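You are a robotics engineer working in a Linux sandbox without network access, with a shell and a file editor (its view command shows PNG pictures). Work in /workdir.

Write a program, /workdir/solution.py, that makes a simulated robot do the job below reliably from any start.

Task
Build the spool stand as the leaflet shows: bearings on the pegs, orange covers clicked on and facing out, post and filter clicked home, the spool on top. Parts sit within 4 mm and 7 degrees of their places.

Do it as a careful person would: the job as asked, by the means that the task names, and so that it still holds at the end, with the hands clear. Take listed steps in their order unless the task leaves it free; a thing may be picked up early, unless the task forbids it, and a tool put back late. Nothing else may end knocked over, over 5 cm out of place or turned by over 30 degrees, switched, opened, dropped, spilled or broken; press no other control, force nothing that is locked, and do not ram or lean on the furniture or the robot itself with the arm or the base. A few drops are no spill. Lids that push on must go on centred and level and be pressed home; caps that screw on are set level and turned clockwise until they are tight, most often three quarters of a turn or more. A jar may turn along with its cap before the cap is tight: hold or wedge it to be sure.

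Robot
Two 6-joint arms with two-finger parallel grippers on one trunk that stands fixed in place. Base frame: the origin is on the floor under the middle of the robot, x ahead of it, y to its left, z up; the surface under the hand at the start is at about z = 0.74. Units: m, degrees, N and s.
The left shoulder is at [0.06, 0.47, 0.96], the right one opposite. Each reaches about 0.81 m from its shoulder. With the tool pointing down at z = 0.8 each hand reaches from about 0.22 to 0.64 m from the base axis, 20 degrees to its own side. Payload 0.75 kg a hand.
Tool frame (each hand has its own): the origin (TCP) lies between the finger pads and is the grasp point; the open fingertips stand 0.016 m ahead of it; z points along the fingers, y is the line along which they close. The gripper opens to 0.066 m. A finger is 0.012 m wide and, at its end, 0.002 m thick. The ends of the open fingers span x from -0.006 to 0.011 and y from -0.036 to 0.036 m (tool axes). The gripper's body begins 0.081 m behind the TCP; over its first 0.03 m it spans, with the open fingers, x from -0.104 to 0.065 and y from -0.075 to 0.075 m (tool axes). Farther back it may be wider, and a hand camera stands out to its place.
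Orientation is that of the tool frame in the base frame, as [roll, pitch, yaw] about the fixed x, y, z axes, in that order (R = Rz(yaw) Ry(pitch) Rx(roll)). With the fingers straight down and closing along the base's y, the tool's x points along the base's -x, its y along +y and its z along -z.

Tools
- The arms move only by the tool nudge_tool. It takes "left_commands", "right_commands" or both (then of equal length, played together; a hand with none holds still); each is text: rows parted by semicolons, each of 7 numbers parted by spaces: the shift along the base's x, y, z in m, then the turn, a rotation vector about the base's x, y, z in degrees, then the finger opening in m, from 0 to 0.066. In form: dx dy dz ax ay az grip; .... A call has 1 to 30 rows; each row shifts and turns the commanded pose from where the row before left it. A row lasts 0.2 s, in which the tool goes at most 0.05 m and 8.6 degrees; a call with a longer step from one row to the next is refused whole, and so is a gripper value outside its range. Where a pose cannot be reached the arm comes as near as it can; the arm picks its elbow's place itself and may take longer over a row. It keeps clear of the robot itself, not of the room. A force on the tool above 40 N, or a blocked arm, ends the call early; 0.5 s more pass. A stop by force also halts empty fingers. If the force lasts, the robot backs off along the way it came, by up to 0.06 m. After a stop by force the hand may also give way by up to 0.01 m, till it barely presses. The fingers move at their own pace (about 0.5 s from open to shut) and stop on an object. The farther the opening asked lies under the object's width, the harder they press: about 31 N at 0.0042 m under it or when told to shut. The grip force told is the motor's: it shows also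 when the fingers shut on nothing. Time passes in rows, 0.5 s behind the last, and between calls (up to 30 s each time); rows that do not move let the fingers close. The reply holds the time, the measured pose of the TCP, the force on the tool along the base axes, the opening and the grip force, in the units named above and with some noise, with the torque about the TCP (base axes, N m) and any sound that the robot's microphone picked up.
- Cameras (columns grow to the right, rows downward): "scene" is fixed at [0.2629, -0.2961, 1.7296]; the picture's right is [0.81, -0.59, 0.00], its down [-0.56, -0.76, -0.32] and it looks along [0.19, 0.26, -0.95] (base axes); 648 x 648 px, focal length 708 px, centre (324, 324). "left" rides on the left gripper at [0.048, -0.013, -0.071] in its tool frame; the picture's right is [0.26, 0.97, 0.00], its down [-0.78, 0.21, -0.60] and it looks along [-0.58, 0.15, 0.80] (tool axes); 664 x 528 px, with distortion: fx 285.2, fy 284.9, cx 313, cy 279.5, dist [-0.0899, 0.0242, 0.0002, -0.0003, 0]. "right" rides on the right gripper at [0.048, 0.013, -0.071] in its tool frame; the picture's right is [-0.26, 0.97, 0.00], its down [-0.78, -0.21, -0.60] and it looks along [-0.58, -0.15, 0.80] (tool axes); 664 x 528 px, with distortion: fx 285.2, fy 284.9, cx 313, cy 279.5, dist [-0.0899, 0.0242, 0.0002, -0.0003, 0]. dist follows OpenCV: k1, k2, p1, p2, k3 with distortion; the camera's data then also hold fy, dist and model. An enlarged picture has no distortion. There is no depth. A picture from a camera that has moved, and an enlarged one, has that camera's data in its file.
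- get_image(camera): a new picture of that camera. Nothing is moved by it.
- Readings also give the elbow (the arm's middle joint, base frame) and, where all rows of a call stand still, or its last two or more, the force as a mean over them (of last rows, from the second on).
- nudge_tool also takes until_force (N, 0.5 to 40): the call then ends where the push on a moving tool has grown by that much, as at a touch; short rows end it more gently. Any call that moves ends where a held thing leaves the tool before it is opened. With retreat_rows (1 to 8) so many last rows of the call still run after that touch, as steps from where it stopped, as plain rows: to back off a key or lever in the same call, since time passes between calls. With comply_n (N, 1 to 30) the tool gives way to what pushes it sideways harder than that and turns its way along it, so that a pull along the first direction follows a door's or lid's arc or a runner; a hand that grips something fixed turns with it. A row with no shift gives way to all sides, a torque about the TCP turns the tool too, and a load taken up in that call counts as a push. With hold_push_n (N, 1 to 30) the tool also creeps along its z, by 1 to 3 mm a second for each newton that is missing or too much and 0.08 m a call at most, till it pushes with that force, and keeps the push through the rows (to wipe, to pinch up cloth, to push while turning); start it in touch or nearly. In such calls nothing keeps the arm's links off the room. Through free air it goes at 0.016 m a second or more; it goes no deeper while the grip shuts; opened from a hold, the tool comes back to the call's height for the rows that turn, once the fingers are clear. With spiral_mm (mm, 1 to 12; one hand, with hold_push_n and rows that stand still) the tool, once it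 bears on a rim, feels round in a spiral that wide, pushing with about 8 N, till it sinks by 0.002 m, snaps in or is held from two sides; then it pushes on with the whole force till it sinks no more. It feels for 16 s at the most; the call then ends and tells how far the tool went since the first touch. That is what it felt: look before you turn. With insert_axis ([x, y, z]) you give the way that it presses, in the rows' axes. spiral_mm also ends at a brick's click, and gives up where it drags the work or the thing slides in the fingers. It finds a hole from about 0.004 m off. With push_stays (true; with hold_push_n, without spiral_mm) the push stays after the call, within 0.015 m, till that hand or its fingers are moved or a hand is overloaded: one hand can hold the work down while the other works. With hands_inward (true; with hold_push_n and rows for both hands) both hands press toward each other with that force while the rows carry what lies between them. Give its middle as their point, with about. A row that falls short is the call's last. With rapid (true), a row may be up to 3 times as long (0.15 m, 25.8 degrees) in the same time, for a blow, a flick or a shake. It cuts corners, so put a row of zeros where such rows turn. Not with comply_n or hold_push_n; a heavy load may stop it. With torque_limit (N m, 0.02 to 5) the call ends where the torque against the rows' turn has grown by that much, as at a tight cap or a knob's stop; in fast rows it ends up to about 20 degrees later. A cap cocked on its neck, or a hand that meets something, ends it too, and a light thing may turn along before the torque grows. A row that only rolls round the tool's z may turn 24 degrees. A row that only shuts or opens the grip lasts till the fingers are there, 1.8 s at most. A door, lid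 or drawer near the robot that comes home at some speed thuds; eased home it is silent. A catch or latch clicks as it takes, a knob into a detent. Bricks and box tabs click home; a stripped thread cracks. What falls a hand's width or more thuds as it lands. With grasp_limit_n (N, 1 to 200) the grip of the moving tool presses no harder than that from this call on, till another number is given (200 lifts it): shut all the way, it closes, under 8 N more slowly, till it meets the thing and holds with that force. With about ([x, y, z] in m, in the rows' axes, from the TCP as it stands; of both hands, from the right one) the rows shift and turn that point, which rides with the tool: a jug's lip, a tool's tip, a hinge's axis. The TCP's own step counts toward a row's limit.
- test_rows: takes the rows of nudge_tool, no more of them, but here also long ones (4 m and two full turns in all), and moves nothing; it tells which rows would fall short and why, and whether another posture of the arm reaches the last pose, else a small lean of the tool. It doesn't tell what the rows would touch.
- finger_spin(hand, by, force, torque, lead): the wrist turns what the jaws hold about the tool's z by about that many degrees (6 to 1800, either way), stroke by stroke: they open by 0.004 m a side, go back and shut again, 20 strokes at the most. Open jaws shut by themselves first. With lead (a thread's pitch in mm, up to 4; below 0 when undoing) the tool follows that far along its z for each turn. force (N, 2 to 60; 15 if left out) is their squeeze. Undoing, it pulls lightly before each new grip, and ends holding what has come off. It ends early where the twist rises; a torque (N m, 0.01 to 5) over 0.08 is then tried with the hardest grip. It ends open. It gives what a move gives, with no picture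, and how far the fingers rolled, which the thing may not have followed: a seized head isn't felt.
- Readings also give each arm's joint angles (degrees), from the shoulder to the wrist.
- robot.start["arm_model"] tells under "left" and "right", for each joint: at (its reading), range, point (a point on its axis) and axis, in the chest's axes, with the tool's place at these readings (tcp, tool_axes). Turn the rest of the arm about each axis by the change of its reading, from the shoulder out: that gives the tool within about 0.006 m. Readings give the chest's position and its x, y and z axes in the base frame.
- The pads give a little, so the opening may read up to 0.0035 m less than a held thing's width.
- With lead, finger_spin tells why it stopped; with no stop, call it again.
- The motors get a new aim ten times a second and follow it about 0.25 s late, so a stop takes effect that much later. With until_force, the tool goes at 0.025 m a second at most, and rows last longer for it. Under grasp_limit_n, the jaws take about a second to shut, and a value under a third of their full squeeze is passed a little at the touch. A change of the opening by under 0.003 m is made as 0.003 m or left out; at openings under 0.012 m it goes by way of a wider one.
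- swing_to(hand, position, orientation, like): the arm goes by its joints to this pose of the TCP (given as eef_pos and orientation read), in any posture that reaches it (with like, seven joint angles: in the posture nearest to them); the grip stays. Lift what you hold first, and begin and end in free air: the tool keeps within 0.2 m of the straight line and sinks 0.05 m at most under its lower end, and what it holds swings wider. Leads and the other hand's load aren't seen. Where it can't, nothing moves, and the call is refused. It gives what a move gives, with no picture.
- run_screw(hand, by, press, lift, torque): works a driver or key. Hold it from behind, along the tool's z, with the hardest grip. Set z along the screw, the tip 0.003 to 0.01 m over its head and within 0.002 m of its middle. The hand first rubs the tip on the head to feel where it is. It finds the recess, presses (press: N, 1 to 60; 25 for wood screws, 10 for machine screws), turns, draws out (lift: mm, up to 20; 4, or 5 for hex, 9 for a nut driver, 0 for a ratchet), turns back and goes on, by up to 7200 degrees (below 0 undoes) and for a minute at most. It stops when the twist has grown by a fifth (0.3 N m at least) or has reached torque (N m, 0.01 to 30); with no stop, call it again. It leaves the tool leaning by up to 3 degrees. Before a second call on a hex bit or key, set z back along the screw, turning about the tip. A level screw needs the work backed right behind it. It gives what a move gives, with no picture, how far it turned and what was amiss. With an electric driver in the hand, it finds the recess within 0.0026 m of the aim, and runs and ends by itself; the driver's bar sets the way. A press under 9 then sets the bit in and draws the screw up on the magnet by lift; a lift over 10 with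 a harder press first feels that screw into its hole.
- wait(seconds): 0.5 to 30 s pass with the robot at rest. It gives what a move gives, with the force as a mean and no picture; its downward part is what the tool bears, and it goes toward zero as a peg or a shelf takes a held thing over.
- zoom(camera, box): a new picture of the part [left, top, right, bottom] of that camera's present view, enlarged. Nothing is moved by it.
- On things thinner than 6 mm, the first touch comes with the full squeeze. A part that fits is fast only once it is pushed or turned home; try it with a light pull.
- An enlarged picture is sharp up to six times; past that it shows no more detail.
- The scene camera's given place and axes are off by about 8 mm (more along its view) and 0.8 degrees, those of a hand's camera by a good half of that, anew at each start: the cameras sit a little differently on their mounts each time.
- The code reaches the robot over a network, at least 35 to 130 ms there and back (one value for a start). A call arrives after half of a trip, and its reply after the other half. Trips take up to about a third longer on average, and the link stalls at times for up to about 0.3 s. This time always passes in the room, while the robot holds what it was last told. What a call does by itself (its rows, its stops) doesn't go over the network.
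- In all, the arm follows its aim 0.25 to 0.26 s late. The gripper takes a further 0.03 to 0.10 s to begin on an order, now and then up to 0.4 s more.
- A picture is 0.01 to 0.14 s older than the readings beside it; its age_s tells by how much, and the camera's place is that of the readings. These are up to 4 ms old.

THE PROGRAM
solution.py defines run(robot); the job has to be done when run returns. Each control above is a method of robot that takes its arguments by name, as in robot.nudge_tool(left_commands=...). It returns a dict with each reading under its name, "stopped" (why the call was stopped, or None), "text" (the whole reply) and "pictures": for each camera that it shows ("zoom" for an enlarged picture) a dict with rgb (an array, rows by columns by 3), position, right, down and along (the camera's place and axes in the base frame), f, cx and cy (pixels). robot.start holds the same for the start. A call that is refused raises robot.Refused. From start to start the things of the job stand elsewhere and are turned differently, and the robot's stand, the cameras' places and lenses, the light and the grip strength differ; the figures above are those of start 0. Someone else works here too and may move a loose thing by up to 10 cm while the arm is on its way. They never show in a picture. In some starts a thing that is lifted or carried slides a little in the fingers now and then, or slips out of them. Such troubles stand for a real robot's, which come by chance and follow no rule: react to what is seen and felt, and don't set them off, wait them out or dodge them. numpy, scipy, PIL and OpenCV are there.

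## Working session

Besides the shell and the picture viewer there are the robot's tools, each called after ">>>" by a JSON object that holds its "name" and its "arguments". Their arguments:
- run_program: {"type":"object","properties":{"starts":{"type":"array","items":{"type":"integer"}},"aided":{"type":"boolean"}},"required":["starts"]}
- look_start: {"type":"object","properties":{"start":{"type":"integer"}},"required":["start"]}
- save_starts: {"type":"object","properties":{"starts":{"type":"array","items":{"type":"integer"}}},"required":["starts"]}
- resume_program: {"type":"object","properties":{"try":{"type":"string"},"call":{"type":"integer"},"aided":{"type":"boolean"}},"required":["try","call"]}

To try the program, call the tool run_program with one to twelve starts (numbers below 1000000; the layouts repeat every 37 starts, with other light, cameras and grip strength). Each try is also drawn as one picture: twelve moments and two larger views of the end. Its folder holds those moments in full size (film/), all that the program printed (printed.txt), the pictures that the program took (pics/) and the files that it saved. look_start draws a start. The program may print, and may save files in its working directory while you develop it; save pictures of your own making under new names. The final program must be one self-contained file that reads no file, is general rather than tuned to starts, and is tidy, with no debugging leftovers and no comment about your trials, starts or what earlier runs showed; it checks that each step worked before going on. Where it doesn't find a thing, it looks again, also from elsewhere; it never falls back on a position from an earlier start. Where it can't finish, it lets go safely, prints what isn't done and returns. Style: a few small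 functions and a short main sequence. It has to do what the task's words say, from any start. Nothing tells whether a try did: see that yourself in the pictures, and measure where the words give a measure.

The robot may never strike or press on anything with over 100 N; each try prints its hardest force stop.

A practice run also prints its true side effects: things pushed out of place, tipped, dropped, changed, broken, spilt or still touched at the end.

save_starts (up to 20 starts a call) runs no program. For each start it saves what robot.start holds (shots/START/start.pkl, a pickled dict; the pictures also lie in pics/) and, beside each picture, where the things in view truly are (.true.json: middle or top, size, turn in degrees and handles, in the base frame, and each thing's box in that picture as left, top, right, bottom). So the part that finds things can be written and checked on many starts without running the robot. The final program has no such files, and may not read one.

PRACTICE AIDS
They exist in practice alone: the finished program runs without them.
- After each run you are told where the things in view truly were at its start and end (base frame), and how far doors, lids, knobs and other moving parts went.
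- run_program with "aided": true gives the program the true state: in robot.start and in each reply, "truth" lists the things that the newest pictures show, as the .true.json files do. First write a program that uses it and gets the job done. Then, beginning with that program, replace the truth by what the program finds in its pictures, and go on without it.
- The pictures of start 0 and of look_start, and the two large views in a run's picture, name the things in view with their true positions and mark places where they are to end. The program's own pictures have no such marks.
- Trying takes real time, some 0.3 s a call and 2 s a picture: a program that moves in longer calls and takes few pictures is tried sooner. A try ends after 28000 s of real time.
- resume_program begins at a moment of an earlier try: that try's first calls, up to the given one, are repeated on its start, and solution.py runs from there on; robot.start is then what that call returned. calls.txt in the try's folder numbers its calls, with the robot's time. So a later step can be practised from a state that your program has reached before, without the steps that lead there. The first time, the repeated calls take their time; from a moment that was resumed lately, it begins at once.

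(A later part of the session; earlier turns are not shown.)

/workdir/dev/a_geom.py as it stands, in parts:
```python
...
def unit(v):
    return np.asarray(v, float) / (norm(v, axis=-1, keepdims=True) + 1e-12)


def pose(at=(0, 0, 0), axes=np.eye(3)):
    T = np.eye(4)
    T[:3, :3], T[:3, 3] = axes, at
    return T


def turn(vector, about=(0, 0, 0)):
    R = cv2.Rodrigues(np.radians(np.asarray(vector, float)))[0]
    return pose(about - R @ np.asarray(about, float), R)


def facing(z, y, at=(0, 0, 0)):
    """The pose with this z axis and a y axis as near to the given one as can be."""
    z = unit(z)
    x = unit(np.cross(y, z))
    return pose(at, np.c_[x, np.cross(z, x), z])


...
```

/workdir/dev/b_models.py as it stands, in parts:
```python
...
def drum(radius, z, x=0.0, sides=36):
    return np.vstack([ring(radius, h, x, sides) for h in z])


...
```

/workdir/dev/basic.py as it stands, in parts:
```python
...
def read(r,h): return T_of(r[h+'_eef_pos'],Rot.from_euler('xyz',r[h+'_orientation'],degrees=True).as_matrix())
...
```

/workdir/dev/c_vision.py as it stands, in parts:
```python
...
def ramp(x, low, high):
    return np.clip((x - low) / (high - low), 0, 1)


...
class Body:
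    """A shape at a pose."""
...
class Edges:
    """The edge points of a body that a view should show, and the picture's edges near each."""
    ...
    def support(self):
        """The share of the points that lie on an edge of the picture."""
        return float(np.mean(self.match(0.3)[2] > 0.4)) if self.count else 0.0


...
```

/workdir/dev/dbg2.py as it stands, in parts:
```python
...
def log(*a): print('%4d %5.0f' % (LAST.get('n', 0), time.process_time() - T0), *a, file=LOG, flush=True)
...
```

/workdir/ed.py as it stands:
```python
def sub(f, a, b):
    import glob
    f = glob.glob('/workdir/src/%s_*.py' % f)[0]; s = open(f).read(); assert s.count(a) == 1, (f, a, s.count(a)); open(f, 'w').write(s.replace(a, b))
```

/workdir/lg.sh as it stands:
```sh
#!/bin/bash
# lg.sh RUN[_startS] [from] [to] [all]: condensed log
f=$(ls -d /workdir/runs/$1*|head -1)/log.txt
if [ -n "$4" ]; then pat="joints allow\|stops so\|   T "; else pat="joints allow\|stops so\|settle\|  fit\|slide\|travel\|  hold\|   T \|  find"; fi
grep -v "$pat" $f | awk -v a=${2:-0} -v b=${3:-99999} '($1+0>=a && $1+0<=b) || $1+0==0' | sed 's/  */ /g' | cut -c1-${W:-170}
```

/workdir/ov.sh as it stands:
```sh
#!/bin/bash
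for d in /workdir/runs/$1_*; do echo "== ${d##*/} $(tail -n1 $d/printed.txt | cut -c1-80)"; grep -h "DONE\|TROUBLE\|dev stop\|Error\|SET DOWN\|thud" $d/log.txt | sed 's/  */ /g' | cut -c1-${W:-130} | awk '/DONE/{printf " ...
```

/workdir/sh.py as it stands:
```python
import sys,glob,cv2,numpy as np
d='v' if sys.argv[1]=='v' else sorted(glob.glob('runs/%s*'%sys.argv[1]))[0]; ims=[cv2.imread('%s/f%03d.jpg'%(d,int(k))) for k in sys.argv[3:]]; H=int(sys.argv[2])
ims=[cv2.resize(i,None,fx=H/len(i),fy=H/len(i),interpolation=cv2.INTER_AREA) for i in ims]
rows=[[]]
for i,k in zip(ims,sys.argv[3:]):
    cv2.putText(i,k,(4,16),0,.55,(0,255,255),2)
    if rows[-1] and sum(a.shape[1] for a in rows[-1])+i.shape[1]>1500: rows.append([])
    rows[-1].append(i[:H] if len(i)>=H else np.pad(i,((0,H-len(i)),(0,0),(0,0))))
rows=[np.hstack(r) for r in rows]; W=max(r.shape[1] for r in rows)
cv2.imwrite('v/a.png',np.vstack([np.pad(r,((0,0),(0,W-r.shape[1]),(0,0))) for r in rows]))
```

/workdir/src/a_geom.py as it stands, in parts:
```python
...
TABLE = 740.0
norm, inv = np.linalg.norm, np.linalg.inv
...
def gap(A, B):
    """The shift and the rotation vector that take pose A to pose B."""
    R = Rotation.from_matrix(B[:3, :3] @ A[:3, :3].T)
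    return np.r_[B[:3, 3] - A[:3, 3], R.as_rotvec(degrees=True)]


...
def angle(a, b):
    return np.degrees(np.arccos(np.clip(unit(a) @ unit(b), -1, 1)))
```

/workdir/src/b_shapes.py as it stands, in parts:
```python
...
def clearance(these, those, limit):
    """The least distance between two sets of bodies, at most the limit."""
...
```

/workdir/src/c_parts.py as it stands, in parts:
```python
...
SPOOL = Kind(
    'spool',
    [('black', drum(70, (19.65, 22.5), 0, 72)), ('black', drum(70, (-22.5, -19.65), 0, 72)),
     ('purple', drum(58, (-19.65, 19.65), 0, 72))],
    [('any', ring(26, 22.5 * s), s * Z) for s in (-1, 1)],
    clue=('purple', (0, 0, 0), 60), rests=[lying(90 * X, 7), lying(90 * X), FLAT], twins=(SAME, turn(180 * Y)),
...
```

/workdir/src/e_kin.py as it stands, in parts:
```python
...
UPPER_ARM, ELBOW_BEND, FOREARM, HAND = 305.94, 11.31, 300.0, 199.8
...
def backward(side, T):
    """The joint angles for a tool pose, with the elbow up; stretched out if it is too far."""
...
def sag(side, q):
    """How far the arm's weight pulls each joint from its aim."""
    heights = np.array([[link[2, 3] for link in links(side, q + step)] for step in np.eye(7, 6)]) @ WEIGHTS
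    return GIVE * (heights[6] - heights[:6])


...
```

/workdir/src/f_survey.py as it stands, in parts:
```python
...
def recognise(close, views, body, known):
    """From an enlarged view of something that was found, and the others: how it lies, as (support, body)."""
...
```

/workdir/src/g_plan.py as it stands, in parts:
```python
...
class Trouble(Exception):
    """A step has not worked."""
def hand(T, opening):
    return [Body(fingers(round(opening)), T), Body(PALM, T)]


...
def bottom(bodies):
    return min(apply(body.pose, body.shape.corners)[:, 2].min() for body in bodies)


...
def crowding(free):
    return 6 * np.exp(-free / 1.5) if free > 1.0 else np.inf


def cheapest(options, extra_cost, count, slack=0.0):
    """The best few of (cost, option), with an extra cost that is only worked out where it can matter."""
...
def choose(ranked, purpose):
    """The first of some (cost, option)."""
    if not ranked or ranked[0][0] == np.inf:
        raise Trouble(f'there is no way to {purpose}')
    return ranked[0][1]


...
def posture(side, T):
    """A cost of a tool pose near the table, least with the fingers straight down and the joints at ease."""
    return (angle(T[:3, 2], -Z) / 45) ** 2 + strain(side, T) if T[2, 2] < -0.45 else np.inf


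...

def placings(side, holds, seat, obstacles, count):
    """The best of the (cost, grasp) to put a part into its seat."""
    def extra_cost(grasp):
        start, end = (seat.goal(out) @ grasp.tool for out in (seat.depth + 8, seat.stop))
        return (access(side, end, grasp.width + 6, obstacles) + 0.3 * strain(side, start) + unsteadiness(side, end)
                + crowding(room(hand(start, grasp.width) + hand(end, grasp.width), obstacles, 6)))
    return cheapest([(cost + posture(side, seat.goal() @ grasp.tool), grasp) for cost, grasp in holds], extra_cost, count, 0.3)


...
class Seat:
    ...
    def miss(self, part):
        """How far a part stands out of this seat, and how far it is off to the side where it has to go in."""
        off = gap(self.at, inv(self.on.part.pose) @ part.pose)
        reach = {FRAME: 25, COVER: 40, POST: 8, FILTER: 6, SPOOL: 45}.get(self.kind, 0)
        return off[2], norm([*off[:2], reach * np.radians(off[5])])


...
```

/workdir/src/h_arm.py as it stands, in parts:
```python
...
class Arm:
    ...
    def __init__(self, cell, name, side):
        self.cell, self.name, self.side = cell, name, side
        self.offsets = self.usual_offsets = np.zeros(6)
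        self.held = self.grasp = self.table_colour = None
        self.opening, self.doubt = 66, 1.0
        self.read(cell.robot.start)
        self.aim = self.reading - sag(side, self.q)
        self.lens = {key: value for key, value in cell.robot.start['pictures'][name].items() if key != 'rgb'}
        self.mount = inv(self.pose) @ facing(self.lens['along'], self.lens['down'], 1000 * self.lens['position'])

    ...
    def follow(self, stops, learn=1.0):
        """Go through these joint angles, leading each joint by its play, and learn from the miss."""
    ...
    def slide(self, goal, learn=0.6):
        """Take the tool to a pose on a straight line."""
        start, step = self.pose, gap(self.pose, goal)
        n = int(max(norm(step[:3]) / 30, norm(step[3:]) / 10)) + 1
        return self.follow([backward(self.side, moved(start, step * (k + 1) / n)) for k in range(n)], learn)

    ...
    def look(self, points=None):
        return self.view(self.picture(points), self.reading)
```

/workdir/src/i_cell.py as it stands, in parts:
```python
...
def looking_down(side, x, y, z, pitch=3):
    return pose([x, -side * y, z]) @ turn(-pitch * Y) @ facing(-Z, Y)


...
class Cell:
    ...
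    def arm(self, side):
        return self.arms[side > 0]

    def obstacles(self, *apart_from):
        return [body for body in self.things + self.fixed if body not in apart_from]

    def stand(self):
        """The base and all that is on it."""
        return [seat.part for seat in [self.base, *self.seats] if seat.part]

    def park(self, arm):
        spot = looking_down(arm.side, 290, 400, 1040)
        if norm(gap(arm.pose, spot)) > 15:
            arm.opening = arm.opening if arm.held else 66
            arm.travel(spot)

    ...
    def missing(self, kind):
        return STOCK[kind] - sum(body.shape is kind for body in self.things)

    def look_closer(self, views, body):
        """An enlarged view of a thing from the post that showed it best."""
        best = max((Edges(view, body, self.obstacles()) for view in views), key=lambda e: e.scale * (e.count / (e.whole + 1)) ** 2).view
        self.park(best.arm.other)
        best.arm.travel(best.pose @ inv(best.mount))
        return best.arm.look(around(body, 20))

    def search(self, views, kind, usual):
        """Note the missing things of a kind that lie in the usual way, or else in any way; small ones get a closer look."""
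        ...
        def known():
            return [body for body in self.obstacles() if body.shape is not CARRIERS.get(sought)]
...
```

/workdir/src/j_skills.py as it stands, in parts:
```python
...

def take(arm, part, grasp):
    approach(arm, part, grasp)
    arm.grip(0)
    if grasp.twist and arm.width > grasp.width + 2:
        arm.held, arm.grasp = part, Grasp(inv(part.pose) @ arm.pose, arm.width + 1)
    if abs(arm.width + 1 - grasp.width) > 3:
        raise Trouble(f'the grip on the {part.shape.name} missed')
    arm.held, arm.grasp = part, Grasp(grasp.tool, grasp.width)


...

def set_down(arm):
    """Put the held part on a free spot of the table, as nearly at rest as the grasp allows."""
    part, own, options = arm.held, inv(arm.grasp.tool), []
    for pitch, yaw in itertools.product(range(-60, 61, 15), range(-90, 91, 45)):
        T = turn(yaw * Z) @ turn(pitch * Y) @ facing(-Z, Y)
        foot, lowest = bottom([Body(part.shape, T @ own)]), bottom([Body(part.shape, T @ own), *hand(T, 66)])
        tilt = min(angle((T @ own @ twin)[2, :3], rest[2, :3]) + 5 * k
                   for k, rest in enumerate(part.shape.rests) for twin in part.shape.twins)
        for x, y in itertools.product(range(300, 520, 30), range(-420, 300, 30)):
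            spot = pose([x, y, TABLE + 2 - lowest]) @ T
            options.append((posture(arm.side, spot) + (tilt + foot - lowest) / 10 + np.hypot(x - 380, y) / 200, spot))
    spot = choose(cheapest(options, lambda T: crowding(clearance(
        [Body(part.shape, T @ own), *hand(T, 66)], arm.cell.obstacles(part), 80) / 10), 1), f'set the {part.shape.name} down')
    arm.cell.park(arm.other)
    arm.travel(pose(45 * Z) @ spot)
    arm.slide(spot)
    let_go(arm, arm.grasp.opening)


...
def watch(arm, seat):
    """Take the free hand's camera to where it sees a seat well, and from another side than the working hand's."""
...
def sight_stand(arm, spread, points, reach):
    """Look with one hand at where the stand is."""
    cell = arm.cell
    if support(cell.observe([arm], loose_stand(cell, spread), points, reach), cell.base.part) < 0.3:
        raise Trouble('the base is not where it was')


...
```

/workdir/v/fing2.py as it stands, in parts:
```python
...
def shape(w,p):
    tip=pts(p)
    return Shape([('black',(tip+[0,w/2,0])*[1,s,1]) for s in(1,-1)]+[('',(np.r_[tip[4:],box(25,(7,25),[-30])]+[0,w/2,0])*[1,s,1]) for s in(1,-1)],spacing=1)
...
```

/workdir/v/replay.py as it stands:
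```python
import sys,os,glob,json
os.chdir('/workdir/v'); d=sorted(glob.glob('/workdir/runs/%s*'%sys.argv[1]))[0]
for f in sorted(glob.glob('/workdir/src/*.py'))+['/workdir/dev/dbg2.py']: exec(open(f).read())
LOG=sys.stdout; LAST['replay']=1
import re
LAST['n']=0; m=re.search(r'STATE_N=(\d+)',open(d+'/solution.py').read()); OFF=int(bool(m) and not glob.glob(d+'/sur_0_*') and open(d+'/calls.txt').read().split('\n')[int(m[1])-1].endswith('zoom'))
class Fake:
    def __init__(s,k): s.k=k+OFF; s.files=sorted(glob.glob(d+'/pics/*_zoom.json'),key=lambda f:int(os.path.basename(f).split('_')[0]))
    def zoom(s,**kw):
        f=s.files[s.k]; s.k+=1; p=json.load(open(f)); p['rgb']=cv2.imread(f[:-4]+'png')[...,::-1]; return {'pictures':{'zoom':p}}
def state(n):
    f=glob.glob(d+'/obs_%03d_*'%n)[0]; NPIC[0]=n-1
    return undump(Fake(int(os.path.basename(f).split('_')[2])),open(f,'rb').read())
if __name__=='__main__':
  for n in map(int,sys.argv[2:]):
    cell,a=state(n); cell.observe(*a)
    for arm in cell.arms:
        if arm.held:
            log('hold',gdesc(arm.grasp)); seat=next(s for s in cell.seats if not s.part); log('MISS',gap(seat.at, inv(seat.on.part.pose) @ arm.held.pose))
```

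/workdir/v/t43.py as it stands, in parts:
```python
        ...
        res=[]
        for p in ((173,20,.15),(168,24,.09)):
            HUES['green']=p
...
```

```bash
cd /workdir && sed -i 's/(168,24,.09)/(165,26,.15)/; s/^    print(arm.name,u.*$/    pass/' v/t43.py && python3 v/t43.py; W=200 ./lg.sh 046_start38 915 950 all
```

```text
046_start23 0.91>0.92(0.1) 0.81>0.90(0.1) 0.77>0.91(0.5) 0.75>0.85(0.1) 0.86>0.93(1.0) 0.83>0.90(0.3) 0.76>0.83(0.1) 0.74>0.80(0.1) 0.87>0.90(0.1) 0.82>0.91(0.2) 0.72>0.83(0.1) 0.69>0.79(0.1)
046_start9 0.74>0.91(0.2) 0.75>0.91(0.5) 0.78>0.91(1.3) 0.85>0.88(0.1) 0.80>0.79(0.3) 0.79>0.88(0.2) 0.82>0.87(0.1) 0.78>0.88(0.1) 0.79>0.88(0.1) 0.81>0.87(0.1) 0.80>0.87(0.2) 0.78>0.86(0.2)
046_start38 0.76>0.64(1.1) 0.50>0.60(1.5) 0.88>0.89(0.0) 0.86>0.91(0.1) 0.72>0.89(1.4) 0.72>0.78(0.1) 0.93>0.94(0.0) 0.92>0.93(0.0) 0.75>0.85(0.2) 0.89>0.91(0.1) 0.86>0.89(0.6) 0.88>0.94(0.0)
046_start47 0.93>0.93(0.0) 0.96>0.96(0.0) 0.95>0.96(0.0) 0.91>0.92(0.0) 0.94>0.93(0.4) 0.88>0.93(0.4) 0.79>0.83(0.1) 0.81>0.86(0.3) 0.85>0.90(0.1) 0.85>0.92(0.2) 0.76>0.88(0.2) 0.72>0.84(0.4)
046_start53 0.92>0.92(0.0) 0.90>0.91(0.0) 0.90>0.90(0.0) 0.89>0.92(0.0) 0.88>0.88(0.0) 0.92>0.92(0.0) 0.86>0.88(0.0) 0.93>0.94(0.0) 0.89>0.89(0.0) 0.89>0.92(0.0) 0.93>0.95(0.1) 0.82>0.89(0.1)
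046_start11 0.95>0.95(0.0) 0.95>0.95(0.0) 0.93>0.93(0.0) 0.92>0.92(0.0) 0.89>0.90(0.0) 0.94>0.94(0.1) 0.95>0.94(0.1) 0.76>0.80(0.3) 0.87>0.88(0.1) 0.87>0.86(0.2) 0.74>0.78(0.2) 0.81>0.82(0.0)
046_start45 0.87>0.87(0.0) 0.79>0.80(0.1) 0.55>0.51(2.0) 0.74>0.75(0.0) 0.89>0.91(0.0) 0.84>0.87(0.1) 0.75>0.76(0.1) 0.86>0.92(0.1) 0.85>0.86(0.0) 0.89>0.92(0.0) 0.73>0.82(0.1) 0.83>0.84(0.0)
046_start13 0.90>0.91(0.0) 0.93>0.94(0.0) 0.85>0.93(0.5) 0.77>0.90(0.2) 0.92>0.93(0.0) 0.86>0.89(0.1) 0.75>0.80(0.1) 0.93>0.88(1.4) 0.93>0.91(0.1) 0.92>0.91(0.0) 0.89>0.88(0.2) 0.78>0.85(0.2)
 915 273 fit f196 bas 0.96 fra 0.00 fra 0.64 bea 0.54 cov 0.44 pos 0.56 fin 0.85 fra[-0. 0.1 0.9 0.8 0.4 -0.2] fra[-0.3 0.2 1.1 1.4 -0.4 0.3]
 915 273 MISS [-0.1 0.7 2. 0.5 0.4 -0.2] tilt 1 0
 916 273 slide right [540.5 -88.5 816.5] miss [ 1.1 0. 1.8 0.1 -0.1 -0.1] F [ 2.6 3.4 -3.7]
 918 275 fit f197 bas 0.95 fra 0.00 fra 0.69 bea 0.62 pos 0.58 cov 0.17 fin 0.86 fra[-0.1 0.1 0.9 0.9 0.4 -0.2] fra[-0.3 0.1 1. 1.7 -0.4 0.2]
 918 275 MISS [-0.5 0.1 4.1 -0. 0. -0.1] tilt 0 0
 919 275 bear 4 miss [ 0.6 -0.1 1.8 -0.1 -0.1 0. ] F [-12.1 -11.3 9.3]
 920 275 bear 8 miss [ 0.6 -0.1 1.7 -0.1 -0.2 0.1] F [-5. -3.9 14.6]
 921 275 bear 12 miss [ 0.7 -0.1 1.6 -0.1 -0.2 -0.1] F [-9.2 -9.6 17.4]
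 922 275 > heard: snap
 922 275 bear 16 miss [ 0.3 -0.4 0.7 -0.2 -0.1 -0.1] F [ 6.2 5.3 21.7]
 923 275 slide right [541.4 -88.8 815.1] miss [-0.2 0.2 0.1 -0.1 0. -0. ] F [-6.2 -4.9 -0.4]
 924 275 grip right 24 23.8 F [-7.4 -6.5 -2.3]
 925 275 slide right [529.7 -87.8 858.7] miss [-0.3 0. -2.5 -0. -0.1 0.1] F [16.4 15.4 -3.6]
 927 276 fit f198 bas 0.93 fra 0.52 fra 0.81 bea 0.56 cov 0.94 bea 0.31 cov 0.91 pos 0.87 fin 0.96 fra[ 0.2 0. 1.3 2.3 -0.1 -0.3] fra[-0.4 -0.1 1.6 1.9 0. 0.3] L[-1.7 0.6 0.4 -0.1 0.2 0.3]
 927 276 MISS [-0.2 0.4 0.9 0. 0.3 -0.4] tilt 0 0
 927 276 DONE 8 post
 927 276 route filter 9.1 1 at [-10. 0. 27.2] z [ 1. -0. -0.] y [0. 1. 0.] w 25 tw 0 => at [0. 6.1 0.3] z [-0. -0.3 1. ] y [ 1. -0. 0.] w 22 tw 0
 928 276 travel left [ 290. 400. 1040.] miss [ 2. -0.9 1.9 -0.3 0.1 0.4] q [ 17. -24. 117. -1. 84. 18.]
 929 276 travel right [ 282.7 -351.3 811.2] miss [-1.1 -1.2 -3.9 -0.4 0.9 -0. ] q [ 28. 5. 141. 0. 35. -146.]
 930 276 fit f199 fil 0.76 fil[ 1.8 4.2 -0.1 -0.3 0.3 1.1] R[ -1. 3.1 -10.1 4.8 4.2 0.2]
 931 276 slide right [ 284.5 -347.1 783.1] miss [ 0.6 0.3 0.6 0.2 -0.4 0.2] F [-5.4 -3.4 4.1]
 931 276 settle right True miss [ 0.6 0.3 0.6 0.2 -0.4 0.2] F [-5.4 -3.4 4.1]
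 932 277 fit f200 fil 0.50 fil[-2.4 -2.9 0.9 0. -0.2 0.3] R[ 0.1 -0.1 5.5 -0.1 -0.4 -0. ]
 933 277 slide right [ 281.9 -350.1 762. ] miss [ 0.6 -0.1 3.7 0.1 -0.1 -0.2] F [-2.2 0.1 23.1]
 935 277 > stopped in row 3 (right hand): the force on the tool passed its limit at 46 N (the readings are from after the stop); the commanded pose is now the measured one
 935 277 TROUBLE the right arm was stopped: stopped in row 3 (right hand): the force on the tool passed its limit at 46 N (the readings are from after the stop); the commanded pose is now the measured
 936 277 grip left 66 66.0 F [-0.4 0.6 -0.1]
 937 277 grip left 66 66.0 F [-0.5 0.4 -0.3]
 938 277 slide left [ 289.5 399.4 1087.1] miss [ 1.1 0.2 -8.2 0.5 1.5 -0.1] F [-5.4 1.8 -6.3]
 939 277 grip right 37 36.3 F [-0.6 -1.6 6.2]
 940 277 grip right 37 36.3 F [-1.1 0.3 6.9]
 941 277 slide right [ 282.5 -350.5 810.7] miss [ 0.7 0.4 -0.9 -0.1 0.1 0.1] F [-0.9 -0.6 -7.5]
 942 277 travel left [ 290. 400. 1040.] miss [-1. 0.4 0.3 0.2 -0.2 0. ] q [ 18. -25. 118. -1. 84. 18.]
 944 277 travel right [ 290. -400. 1040.] miss [-1.1 0.3 -0.2 0.2 -0.4 -0.1] q [ 18. -25. 118. -1. 83. 18.]
 945 277 travel left [ 330. 130. 1020.] miss [-1.2 -0.7 -3. 0.1 0.4 -0.5] q [53. 14. 80. -2. 84. 52.]
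 947 277 travel left [280. 170. 980.] miss [ 1.9 -0.5 3.1 0.1 -0.5 0.5] q [50. 8. 95. 7. 83. 49.]
 949 277 travel left [420. 110. 980.] miss [-0.4 0.4 -0.2 -0. 0.2 -0.1] q [ 54. 19. 85. -27. 60. 64.]
```

```bash
cd /workdir && python3 - <<'E'
import re,glob,numpy as np
R={}
for d in sorted(glob.glob('runs/0[34]*_*')):
    try: t=open(d+'/log.txt').read()
    except: continue
    k=int(d.split('start')[1])%37
    m=re.search(r'SURVEY base\[([^\]]*)\].*?spoo\[([^\]]*)\]',t)
    if m and glob.glob(d+'/sur_0_*'): R.setdefault(k,[m[1],m[2]])
    m=re.search(r'route spool (\S+ \S+)',t)
    if m and k in R: R[k].append(m[1])
for k in sorted(R): print(k,*R[k][:4],sep=' | ')
E
cat src/a_geom.py | sed -n 1,60p
```

```text
0 |  527. -176.  758. |  500. -366.  817. | 1.3 1
1 |  535. -162.  759. |  440. -364.  817. | 1.4 1 | 1.4 1
2 |  517. -234.  759. |  580. -394.  817. | 1.1 1
3 |  439. -301.  759. |  496. -529.  817. | 0.8 1
4 |  474. -198.  758. |  388. -480.  817. | 0.9 1
5 |  448. -139.  758. |  462. -285.  817. | 1.1 1
6 |  516. -273.  758. |  522. -482.  817. | 1.0 1
7 |  349. -267.  758. |  429. -478.  817. | 0.8 1
8 |  508. -166.  758. |  380. -419.  817. | 1.4 1 | 1.3 1
9 |  476. -200.  758. |  516. -365.  817. | 1.0 1
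10 |  546. -255.  759. |  385. -527.  817. | 1.3 1 | 1.3 1
11 |  388. -116.  758. |  472. -328.  817. | 0.9 1
12 |  488. -221.  759. |  442. -413.  817. | 0.8 1
13 |  423. -117.  758. |  444. -350.  817. | 1.1 1
14 |  558. -166.  758. |  539. -423.  817. | 2.5 1
15 |  526. -210.  758. |  450. -438.  817. | 1.0 1
16 |  484. -295.  759. |  545. -525.  817. | 0.9 1 | 0.9 1
17 |  485. -288.  759. |  466. -479.  817. | 0.9 1
18 |  422. -233.  758. |  604. -429.  817. | 1.1 1
19 |  501. -165.  759. |  443. -326.  817. | 1.1 1
20 |  484. -186.  758. |  515. -359.  817. | 1.1 1
21 |  424. -121.  758. |  506. -418.  817. | 1.1 1
22 |  478. -204.  758. |  457. -393.  817. | 1.0 1
23 |  575. -159.  758. |  523. -373.  817. | 1.7 1
24 |  445. -178.  758. |  518. -360.  817. | 1.0 1
25 |  552. -347.  758. |  542. -550.  817. | 1.1 1
26 |  403. -223.  758. |  491. -431.  817. | 0.8 1
import contextlib
import copy
import functools
import itertools

import cv2
import numpy as np
from scipy.optimize import least_squares
from scipy.spatial import ConvexHull
from scipy.spatial.transform import Rotation

# ---------------------------------------------------------------- geometry
# Lengths are in mm and angles in degrees; a pose is a 4 x 4 matrix.

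X, Y, Z = np.eye(3)
SAME = np.eye(4)
TABLE = 740.0
norm, inv = np.linalg.norm, np.linalg.inv


def unit(v):
    return np.asarray(v, float) / (norm(v, axis=-1, keepdims=True) + 1e-12)


def pose(at=(0, 0, 0), axes=np.eye(3)):
    T = np.eye(4)
    T[:3, :3], T[:3, 3] = axes, at
    return T


def turn(vector, about=(0, 0, 0)):
    R = cv2.Rodrigues(np.radians(np.asarray(vector, float)))[0]
    return pose(about - R @ np.asarray(about, float), R)


def facing(z, y, at=(0, 0, 0)):
    """The pose with this z axis and a y axis as near to the given one as can be."""
    z = unit(z)
    x = unit(np.cross(y, z))
    return pose(at, np.c_[x, np.cross(z, x), z])


def apply(T, points):
    return np.asarray(points, float) @ T[:3, :3].T + T[:3, 3]


def gap(A, B):
    """The shift and the rotation vector that take pose A to pose B."""
    R = Rotation.from_matrix(B[:3, :3] @ A[:3, :3].T)
    return np.r_[B[:3, 3] - A[:3, 3], R.as_rotvec(degrees=True)]


def moved(T, step):
    return pose(T[:3, 3] + step[:3], turn(step[3:])[:3, :3] @ T[:3, :3])


def angle(a, b):
    return np.degrees(np.arccos(np.clip(unit(a) @ unit(b), -1, 1)))
```

```bash
cd /workdir && python3 - <<'E'
from ed import sub
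sub('d', "'green': (173, 20, 0.15)", "'green': (165, 26, 0.15)")
sub('d', """            elif colour == 'black':
                like = ramp(rgb.max(2), 0.7, 0.4)
""", """            elif colour in ('black', 'dark'):
                like = ramp(rgb.max(2) - 0.27 * (colour == 'dark'), 0.7, 0.4)
""")
sub('c', "[('black', drum(70, (19.65, 22.5), 0, 72)), ('black', drum(70, (-22.5, -19.65), 0, 72)),", "[('dark', drum(70, (19.65, 22.5), 0, 72)), ('dark', drum(70, (-22.5, -19.65), 0, 72)),")
sub('d', '''def support(edges, body, doubt=5):
    """The share of a body's border that the pictures bear out."""
    own = [e for e in edges if e.body is body]''', '''def support(edges, *bodies, doubt=5):
    """The share of some bodies' borders that the pictures bear out."""
    own = [e for e in edges if e.body in bodies]''')
sub('f', "support(edges, body, 0.5 * max(", "support(edges, body, doubt=0.5 * max(")
sub('j', "points, reach), cell.base.part) < 0.3:", "points, reach), *cell.stand()) < 0.3:")
sub('j', """    sight_stand(arm, 8, None, 20)
    watch(arm.other, seat)""", """    view = arm.look()
    if sum(Edges(view, body, cell.obstacles()).border.sum() for body in cell.stand()) > 60:
        sight_stand(arm, 8, None, 20)
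    watch(arm.other, seat)""")
sub('e', '''with the elbow up; stretched out if it is too far."""''', '''with the elbow up; nearly stretched out if it is too far."""''')
sub('e', "d, a, b = norm(wrist), UPPER_ARM, FOREARM", "d, a, b = min(norm(wrist), 600.5), UPPER_ARM, FOREARM")
sub('e', "[wrist[2] / d, (a", "[unit(wrist)[2], (a")
sub('h', """            if reply['stopped']:
                self.aim = self.reading - sag(self.side, self.q)
                raise Trouble(f'the {self.name} arm was stopped: {reply["stopped"]}')""", """            if reply['stopped'] or 'out of reach' in reply['text']:
                self.aim = self.reading - sag(self.side, self.q)
                raise Trouble(f'the {self.name} arm fell short: {reply["stopped"] or "out of reach"}')""")
sub('h', """            miss = weights @ gap(self.pose @ spot, goal)
            if norm(miss) < tolerance:
                return True
""", """            miss = weights @ gap(self.pose @ spot, goal)
            if norm(miss) < tolerance or miss[2] < 0 and self.force[2] > 20:
                break
""")
sub('h', """            self.follow([self.q + min(options, key=lambda o: o[:2])[2]], learn)
        return norm(weights @ gap(self.pose @ spot, goal)) < tolerance
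""", """            self.follow([self.q + min(options, key=lambda o: o[:2])[2]], learn)
""")
sub('i', """                share, body = recognise(self.look_closer(views, body), views, body, known())
            if self.missing(kind) and share > (0.5 if sought.radius < 70 else sought.sure):""", """                close, body = recognise(self.look_closer(views, body), views, body, known())
                share = (share + close) / 2
            if self.missing(kind) and share > max(0.4, sought.sure):""")
E
grep -n "settle(" src/*.py; python3 - <<'E'
import glob
for f in sorted(glob.glob('/workdir/src/*.py')): exec(open(f).read())
print(backward(1,looking_down(1,900,100,1000)), SPOOL.colour.dtype, set(SPOOL.colour))
E
echo; cat runs/04[56]_*/log.txt | grep -a "settle" | sed 's/.*F \[//; s/\]//' | awk '{if($3>12)print int($3)}' | sort -n | uniq -c | tr '\n' ';'; grep -a -B3 -A3 "out of reach" runs/0[23]*/log.txt | grep -a "out of reach" | cut -c1-220
```

```text
src/h_arm.py:96:    def settle(self, goal, tolerance, tries=8, spot=SAME, weights=np.diag([1, 1, 1, 0.6, 0.6, 0.6]), learn=0.4):
src/j_skills.py:50:        arm.settle(goal, 1.2, tries)
src/j_skills.py:238:    arm.settle(pose(-lifted * Z) @ seat.goal(out), tolerance, tries, inv(arm.grasp.tool), weights, 0.4 if free else 0.1)
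src/j_skills.py:326:        arm.settle(tool(aside, deep), 1, 3)
[24.03053054 56.32539596 26.67734042 -1.22458168 94.25589405 23.91042807] <U6 {np.str_('any'), np.str_('dark'), np.str_('purple')}

runs/031_start2/log.txt:  11     0    > left hand out of reach, approached as far as the arm can: row 2 (row 2: joint 6 at its end (1 is at the shoulder); short by 0.009 m and 1.0 degrees)
runs/031_start2/log.txt:  15     0    > left hand out of reach, approached as far as the arm can: row 29 (row 29: joint 6 at its end (1 is at the shoulder); short by 0.001 m and 3.0 degrees)
runs/032_start2/log.txt:  10     0    > left hand out of reach, approached as far as the arm can: row 7 (row 7: joint 6 at its end (1 is at the shoulder); short by 0.006 m and 0.0 degrees)
runs/032_start2/log.txt:  11     0    > left hand out of reach, approached as far as the arm can: row 2 (row 2: joint 6 at its end (1 is at the shoulder); short by 0.007 m and 1.0 degrees)
runs/032_start2/log.txt:  15     0    > left hand out of reach, approached as far as the arm can: row 29 (row 29: joint 6 at its end (1 is at the shoulder); short by 0.001 m and 3.0 degrees)
runs/035_start4/log.txt: 643   176    > right hand out of reach, approached as far as the arm can: row 2 (row 2: the arm would meet the robot's body; short by 0.004 m and 0.0 degrees)
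```

```bash
cd /workdir && python3 - <<'E'
from ed import sub
sub('j', '''def set_down(arm):
    """Put the held part on a free spot of the table, as nearly at rest as the grasp allows."""
    part, own, options = arm.held, inv(arm.grasp.tool), []
    for pitch, yaw in itertools.product(range(-60, 61, 15), range(-90, 91, 45)):
        T = turn(yaw * Z) @ turn(pitch * Y) @ facing(-Z, Y)
        foot, lowest = bottom([Body(part.shape, T @ own)]), bottom([Body(part.shape, T @ own), *hand(T, 66)])
        tilt = min(angle((T @ own @ twin)[2, :3], rest[2, :3]) + 5 * k
                   for k, rest in enumerate(part.shape.rests) for twin in part.shape.twins)
        for x, y in itertools.product(range(300, 520, 30), range(-420, 300, 30)):
            spot = pose([x, y, TABLE + 2 - lowest]) @ T
            options.append((posture(arm.side, spot) + (tilt + foot - lowest) / 10 + np.hypot(x - 380, y) / 200, spot))
    spot = choose(cheapest(options, lambda T: crowding(clearance(
        [Body(part.shape, T @ own), *hand(T, 66)], arm.cell.obstacles(part), 80) / 10), 1), f'set the {part.shape.name} down')
    arm.cell.park(arm.other)
''', '''def set_down(arm):
    """Put the held part on a free spot of the table; the spool would roll, so it goes back where it came from."""
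    kind, spot = arm.held.shape, arm.picked_at
    if kind is not SPOOL:
        spot = choose(free_spots(arm.side, kind, arm.grasp, arm.cell.obstacles(arm.held)), f'set the {kind.name} down')
    arm.cell.park(arm.other)
''')
sub('g', '''def placings(side, holds, seat, obstacles, count):''', '''def free_spots(side, kind, grasp, obstacles):
    """The best (cost, tool pose) to put a part on the table, as nearly at rest as the grasp allows."""
    own, options = inv(grasp.tool), []
    for pitch, yaw in itertools.product(range(-60, 61, 15), range(-90, 91, 45)):
        T = turn(yaw * Z) @ turn(pitch * Y) @ facing(-Z, Y)
        foot, lowest = bottom([Body(kind, T @ own)]), bottom([Body(kind, T @ own), *hand(T, 66)])
        tilt = min(angle((T @ own @ twin)[2, :3], rest[2, :3]) + 5 * k for k, rest in enumerate(kind.rests) for twin in kind.twins)
        for x, y in itertools.product(range(300, 520, 30), range(-420, 300, 30)):
            spot = pose([x, y, TABLE + 2 - lowest]) @ T
            options.append((posture(side, spot) + (tilt + foot - lowest) / 10 + np.hypot(x - 380, y) / 200, spot))
    return cheapest(options, lambda T: crowding(clearance([Body(kind, T @ own), *hand(T, 66)], obstacles, 80) / 10), 1)


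def placings(side, holds, seat, obstacles, count):''')
sub('j', """    take(arm, part, grasp)
    arm.slide(pose(20 * Z) @ arm.pose)
""", """    take(arm, part, grasp)
    arm.picked_at = arm.pose
    arm.slide(pose(20 * Z) @ arm.pose)
""")
sub('h', "self.held = self.grasp = self.table_colour = None", "self.held = self.grasp = self.picked_at = self.table_colour = None")
E
cat v/sv.py; cat v/t34.py | head -30; for s in 38 39 45; do echo == $s; grep -a -B6 -A0 "frame is not where" runs/046_start$s/log.txt | sed 's/  */ /g' | cut -c1-170; grep -a SURVEY runs/046_start$s/log.txt | head -2 | grep -ao "fram\[[^]]*\]" | tr '\n' ' '; echo; done;  grep -a SURVEY runs/046_start53/log.txt | head -2 | grep -ao "cove\[[^]]*\]" | tr '\n' ' '
```

```text
# replay of a recorded survey: views(run, k)
exec(open('/workdir/v/replay.py').read().split("if __name__")[0])
def survey_views(k=0):
    f=sorted(glob.glob(d+'/sur_*'),key=lambda f:int(f.split('_')[-1][:-4]))[k]; fake=Fake(int(os.path.basename(f).split('_')[1]))
    cell,shots=undump(fake,open(f,'rb').read())
    views=[cell.arm(side).view(fake.zoom()['pictures']['zoom'],r) for side,r in shots]
    return cell,views
exec(open('/workdir/v/sv.py').read())
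for k in map(int,sys.argv[2:]):
    cell,views=survey_views(k)
    if k==0: calibrate(cell.arms,views)
    known=[STAND]
    for kind in (BASE,SPOOL,LEAFLET,RACK):
        if k: known=[b for b in cell.obstacles() if b.shape not in (kind,CARRIERS.get(kind))]
        if k and kind in (LEAFLET,RACK): continue
        r=find(views,kind,kind.rests[:1],known)
        for s,b in r[:3]:
            edges=fit_all(views,b,known); whole=max([e.whole for e in edges],default=1)
            per=sorted([e.found()/(e.border.sum()+0.1*e.whole) for e in edges],reverse=True)
            print(sys.argv[1],k,kind.name,'%.2f'%s,b.middle.round(),np.round(np.array(per)*100).astype(int),flush=True)
        if r and not k: known.append(r[0][1])
== 38
 48 72 fit f012 close pos 0.66
 48 72 SURVEY base[ 535. -162. 758.] choc[ 441. -364. 750.] spoo[ 441. -364. 817.] leaf[ 742. -123. 872.] rack[520. 179. 746.] fram[ 318. -110. 750.] fram[333. 319. 750.]
 48 93 route frame 7.1 -1 at [-39.4 0. 20.9] z [ 0.3 0. -1. ] y [0. 1. 0.] w 28 tw 0 => at [0.4 7.4 7.6] z [-0.3 -1. 0. ] y [0. 0. 1.] w 15 tw 0
 49 93 travel right [ 290. -400. 1040.] miss [-0.2 -0.5 3.9 0. -0.8 0. ] q [ 18. -25. 118. -1. 84. 18.]
 50 93 travel left [270.1 -86.3 809.2] miss [-4.2 -1.1 3.5 -0.4 -0.1 -0.3] q [ 74. 53. 54. -14. 65. 63.]
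 51 93 fit f013 fra 0.04 fra[-0.2 5.4 0. 0.1 0. -3.6] L[-0.2 -3.6 3.9 1.6 0. -0.3]
 51 93 TROUBLE the frame is not where it was < approach < take
--
 198 132 slide right [399. 2. 916.] miss [ 1.8 -0.4 1.2 0.2 0.2 -0.4] F [-5.3 -7.9 4.1]
 199 132 settle right True miss [ 0.9 -0.3 0.6 0. 0.4 -0.2] F [ 1.2 2.5 -1.3]
 201 132 fit f040 fra 0.79 fra[ 0.1 0.2 0.1 1.9 -0.3 0.1] R[ 0.3 0.3 -0.6 -1.2 0.4 0.4] L[-0.4 -0.5 -0.3 1.2 0.1 -0.4]
 202 132 slide right [413.3 13.6 902.1] miss [-0.6 0.3 1.9 0. -0. 0.2] F [-5.7 -7.3 3.8]
 204 132 settle right True miss [-0.6 0.4 -0.1 0.1 0.3 0. ] F [-0.3 1.9 -0.1]
 206 133 fit f041 fra 0.58 fin 0.83 fin 0.88 fra[ 0.1 0.2 -0.1 1.7 -0.3 0.3] R[-1.3 1.6 0.3 -0.5 -1. -1.2] L[ 1.3 -0. -1.6 0.1 -1. 0.9]
 206 133 TROUBLE the frame is not where it was < approach < take
fram[ 318. -110.  750.] fram[333. 319. 750.] fram[332. 319. 750.] fram[280. -53. 750.] 
== 39
 47 83 fit f012 close pos 0.85
 47 83 SURVEY base[ 519. -234. 758.] choc[ 582. -393. 750.] spoo[ 582. -393. 817.] leaf[ 844. -127. 872.] rack[428. 48. 746.] fram[462. 253. 750.] fram[578. -34. 750.] co
 47 92 route frame 5.5 -1 at [ 0. -20.4 20.5] z [ 0. -0. -1.] y [-1. 0. 0.] w 50 tw 0 => at [-3.6 5. 7.6] z [-0. -1. 0.] y [0. 0. 1.] w 15 tw 0
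 48 99 travel right [ 290. -400. 1040.] miss [-1.3 -1.1 2.9 0.6 -0.7 -0.1] q [ 17. -25. 118. -1. 83. 17.]
 49 99 travel left [451.9 251.6 810.5] miss [-0.6 -0.1 2.4 -0.1 -0.3 -0.2] q [29. 31. 95. -0. 54. 34.]
 50 99 fit f013 fra 0.00
 50 99 TROUBLE the frame is not where it was < approach < take
fram[462. 253. 750.] fram[578. -34. 750.] fram[578. -34. 750.] fram[550. 296. 750.] 
== 45
 147 113 travel left [386.3 42.4 898.8] miss [ 1.9 -1.8 0.7 -0.3 0.1 0.2] q [41. 26. 97. 58. 39. -1.]
 149 113 travel right [415.6 -19.4 917.4] miss [-0.2 0.6 2. -0. -0.4 0.1] q [ 41. 30. 86. 50. 43. -141.]
 151 113 fit f037 fra 0.65 fra[ 0.1 -0.3 -0.1 2.1 0.4 2.4] R[ 2.8 0.7 1.4 0.1 -5.7 0.5] L[ 2.1 -1.5 -1.9 3.3 -0.5 5.3]
 152 113 slide right [409.2 -1.5 906.4] miss [ 0.3 1.3 0.5 0.3 -0. 0.2] F [10.9 11.8 -3.1]
 154 113 settle right True miss [ 0.6 -0.1 0.5 0.4 0.5 0.2] F [ 1.3 2. -2.2]
 156 114 fit f038 fra 0.27 fra[-0.5 -0.1 1.9 -0.6 -1. -0.1] R[-0.6 -2. -0.4 -0.4 -0.1 0.9] L[ 0.5 0.3 2.1 -0.5 -0.8 0.3]
 156 114 TROUBLE the frame is not where it was < approach < take
fram[588.  84. 750.] fram[402.  22. 750.] fram[ 323.  409. 1013.] 
cove[ 339. -127.  745.] cove[326. -10. 745.] cove[391. -51. 745.] 
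```

```bash
cd /workdir && python3 sh.py 046_start45 330 37 38 && cp v/a.png v/b.png && python3 sh.py 046_start38 330 40 41 && python3 -c "
import cv2,numpy as np
a=cv2.imread('/workdir/v/a.png');b=cv2.imread('/workdir/v/b.png');W=max(a.shape[1],b.shape[1]);cv2.imwrite('/workdir/v/a.png',np.vstack([np.pad(i,((0,0),(0,W-i.shape[1]),(0,0))) for i in (b,a)]))"; W=200 ./lg.sh 046_start53 667 671 all; grep -a SURVEY runs/046_start53/log.txt | head -2 | cut -c1-500 | sed 's/  */ /g'
```

```text
 667 275 slide right [ 512.1 -317.2 851.2] miss [-1.1 0.1 -1.1 0.1 0.1 0.2] F [ 1.7 0.2 -7.9]
 667 275 DONE 6 bearing
 667 277 route cover 5.9 -1 at [38.6 0. 21. ] z [ 0. 0. -1.] y [0. 1. 0.] w 28 tw 0 => at [ -3.6 -22. 4.5] z [0. 1. 0.] y [ 0. 0. -1.] w 9 tw 0
 668 277 travel right [ 290. -400. 1040.] miss [ 1.2 -0.1 -0.4 -0.2 0.2 -0. ] q [ 18. -24. 118. -1. 84. 18.]
 669 277 travel left [364.2 -5.8 811. ] miss [-2.7 -0.9 2.4 -0.6 -0.3 -0.4] q [58. 52. 54. 0. 73. 64.]
 670 278 fit f159 cov 0.00 cov[ 0.7 -0.6 0. 0. 0. -1.6]
 670 278 TROUBLE the cover is not where it was < approach < take
 671 278 grip left 40 39.9 F [-9.1 14. 2.7]
 48 102 SURVEY base[ 484. -295. 758.] choc[ 546. -524. 750.] spoo[ 546. -524. 817.] leaf[ 780. -309. 872.] rack[572. -84. 746.] fram[ 457. -138. 750.] fram[582. 162. 750.] cove[ 339. -127. 745.] cove[326. -10. 745.] filt[ 346. -247. 751.] bear[ 547. -158. 756.] bear[598. -9. 756.] bear[ 564. -108. 756.] bear[580. -59. 756.] hold[ 450. -424. 749.] post[ 450. -424. 780.]
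 718 290 SURVEY base[ 485. -295. 758.] choc[ 546. -524. 750.] spoo[ 546. -524. 817.] leaf[ 780. -309. 872.] rack[571. -84. 746.] filt[ 346. -248. 751.] hold[ 450. -424. 749.] post[ 450. -423. 780.] cove[391. -51. 745.]
```

View /workdir/v/a.png

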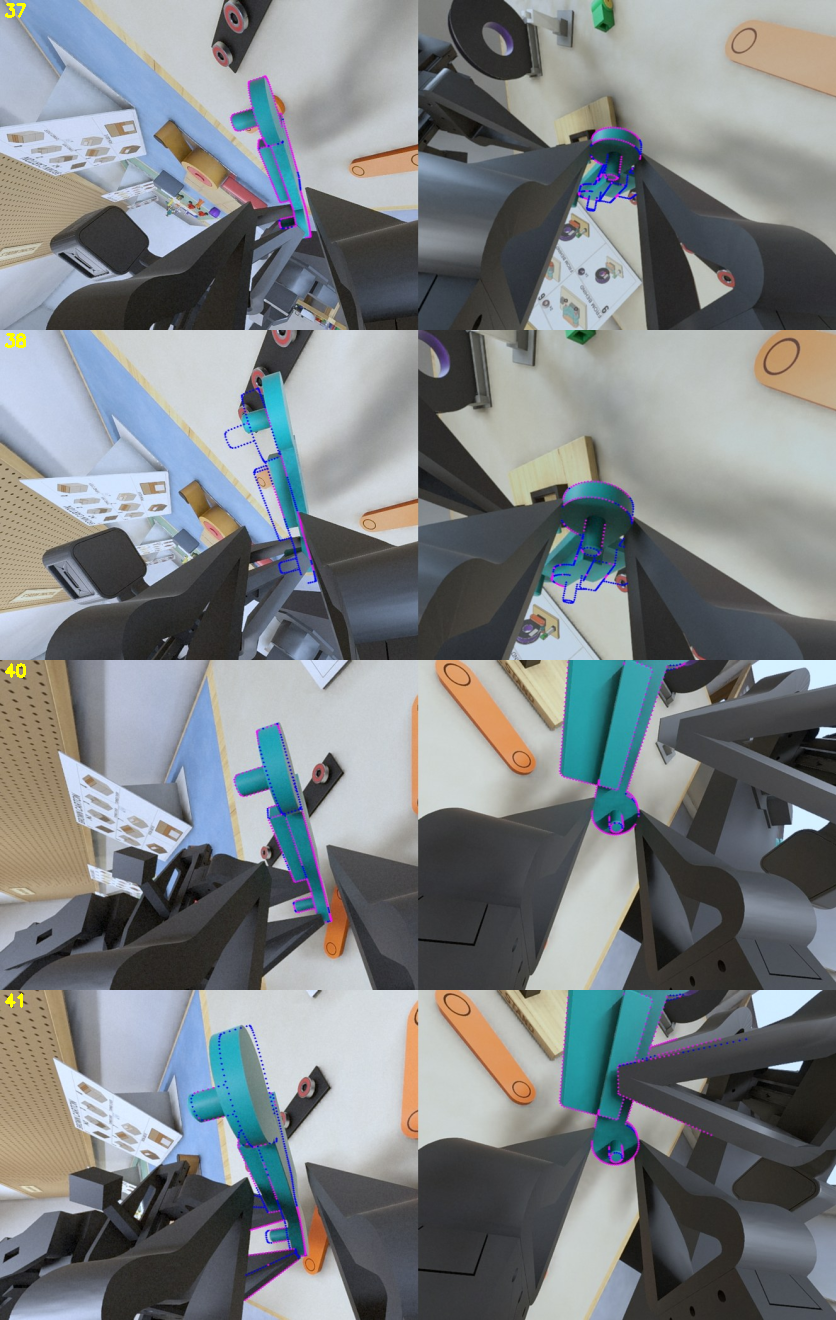

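```bash
cd /workdir && python3 - <<'E'
import re,glob,numpy as np
rows=[]
for d in sorted(glob.glob('runs/04[1-6]_*')):
    try: L=open(d+'/log.txt').read().split('\n')
    except: continue
    cur=None
    for i,l in enumerate(L):
        if 'DONE' in l or 'SURVEY' in l: cur='open'
        m=re.search(r'route (frame|cover) (\S+) (\S+) at \[([^\]]*)\] z \[([^\]]*)\] y \[([^\]]*)\] w (\d+) tw (\S+)',l)
        if m and cur=='open': cur=m
        if '  hold ' in l and cur not in (None,'open'):
            at=np.array(cur[4].split(),float); z=np.array(cur[5].split(),float); p=at+12*z
            f=re.sub(' +',' ',L[i-1].split('fit')[1])
            if cur[7]=='28' and abs(p[0])>20 and (cur[8]!='0' or float(f.split()[2])<.8): rows.append((cur[1],int(cur[8])*int(np.sign(p[0])),d[5:],p.round().tolist(),f))
            elif cur[7]=='28' and abs(p[0])>20: rows.append((cur[1],0,'ok'))
            cur=None
import collections
print(collections.Counter(r[0] for r in rows if r[2]=='ok'))
for r in sorted(rows):
    if r[2]!='ok': print(*r)
E
```

```text
Counter({'cover': 51, 'frame': 26})
cover 0 045_start21 [32.0, 0.0, 9.0]  f095 cov 0.56
frame 0 043_start17 [-36.0, 0.0, 9.0]  f037 fra 0.79
frame 0 045_start3 [-43.0, 0.0, 8.0]  f021 fra 0.79
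frame 15 046_start45 [37.0, 0.0, 10.0]  f036 fra 0.41 fra[ 1. -0. -0.5 -0.2 -0.5 -0.6]
frame 15 046_start9 [39.0, 0.0, 10.0]  f035 fra 0.49 fra[0.9 0.2 1.4 0.5 5.7 0.1]
```

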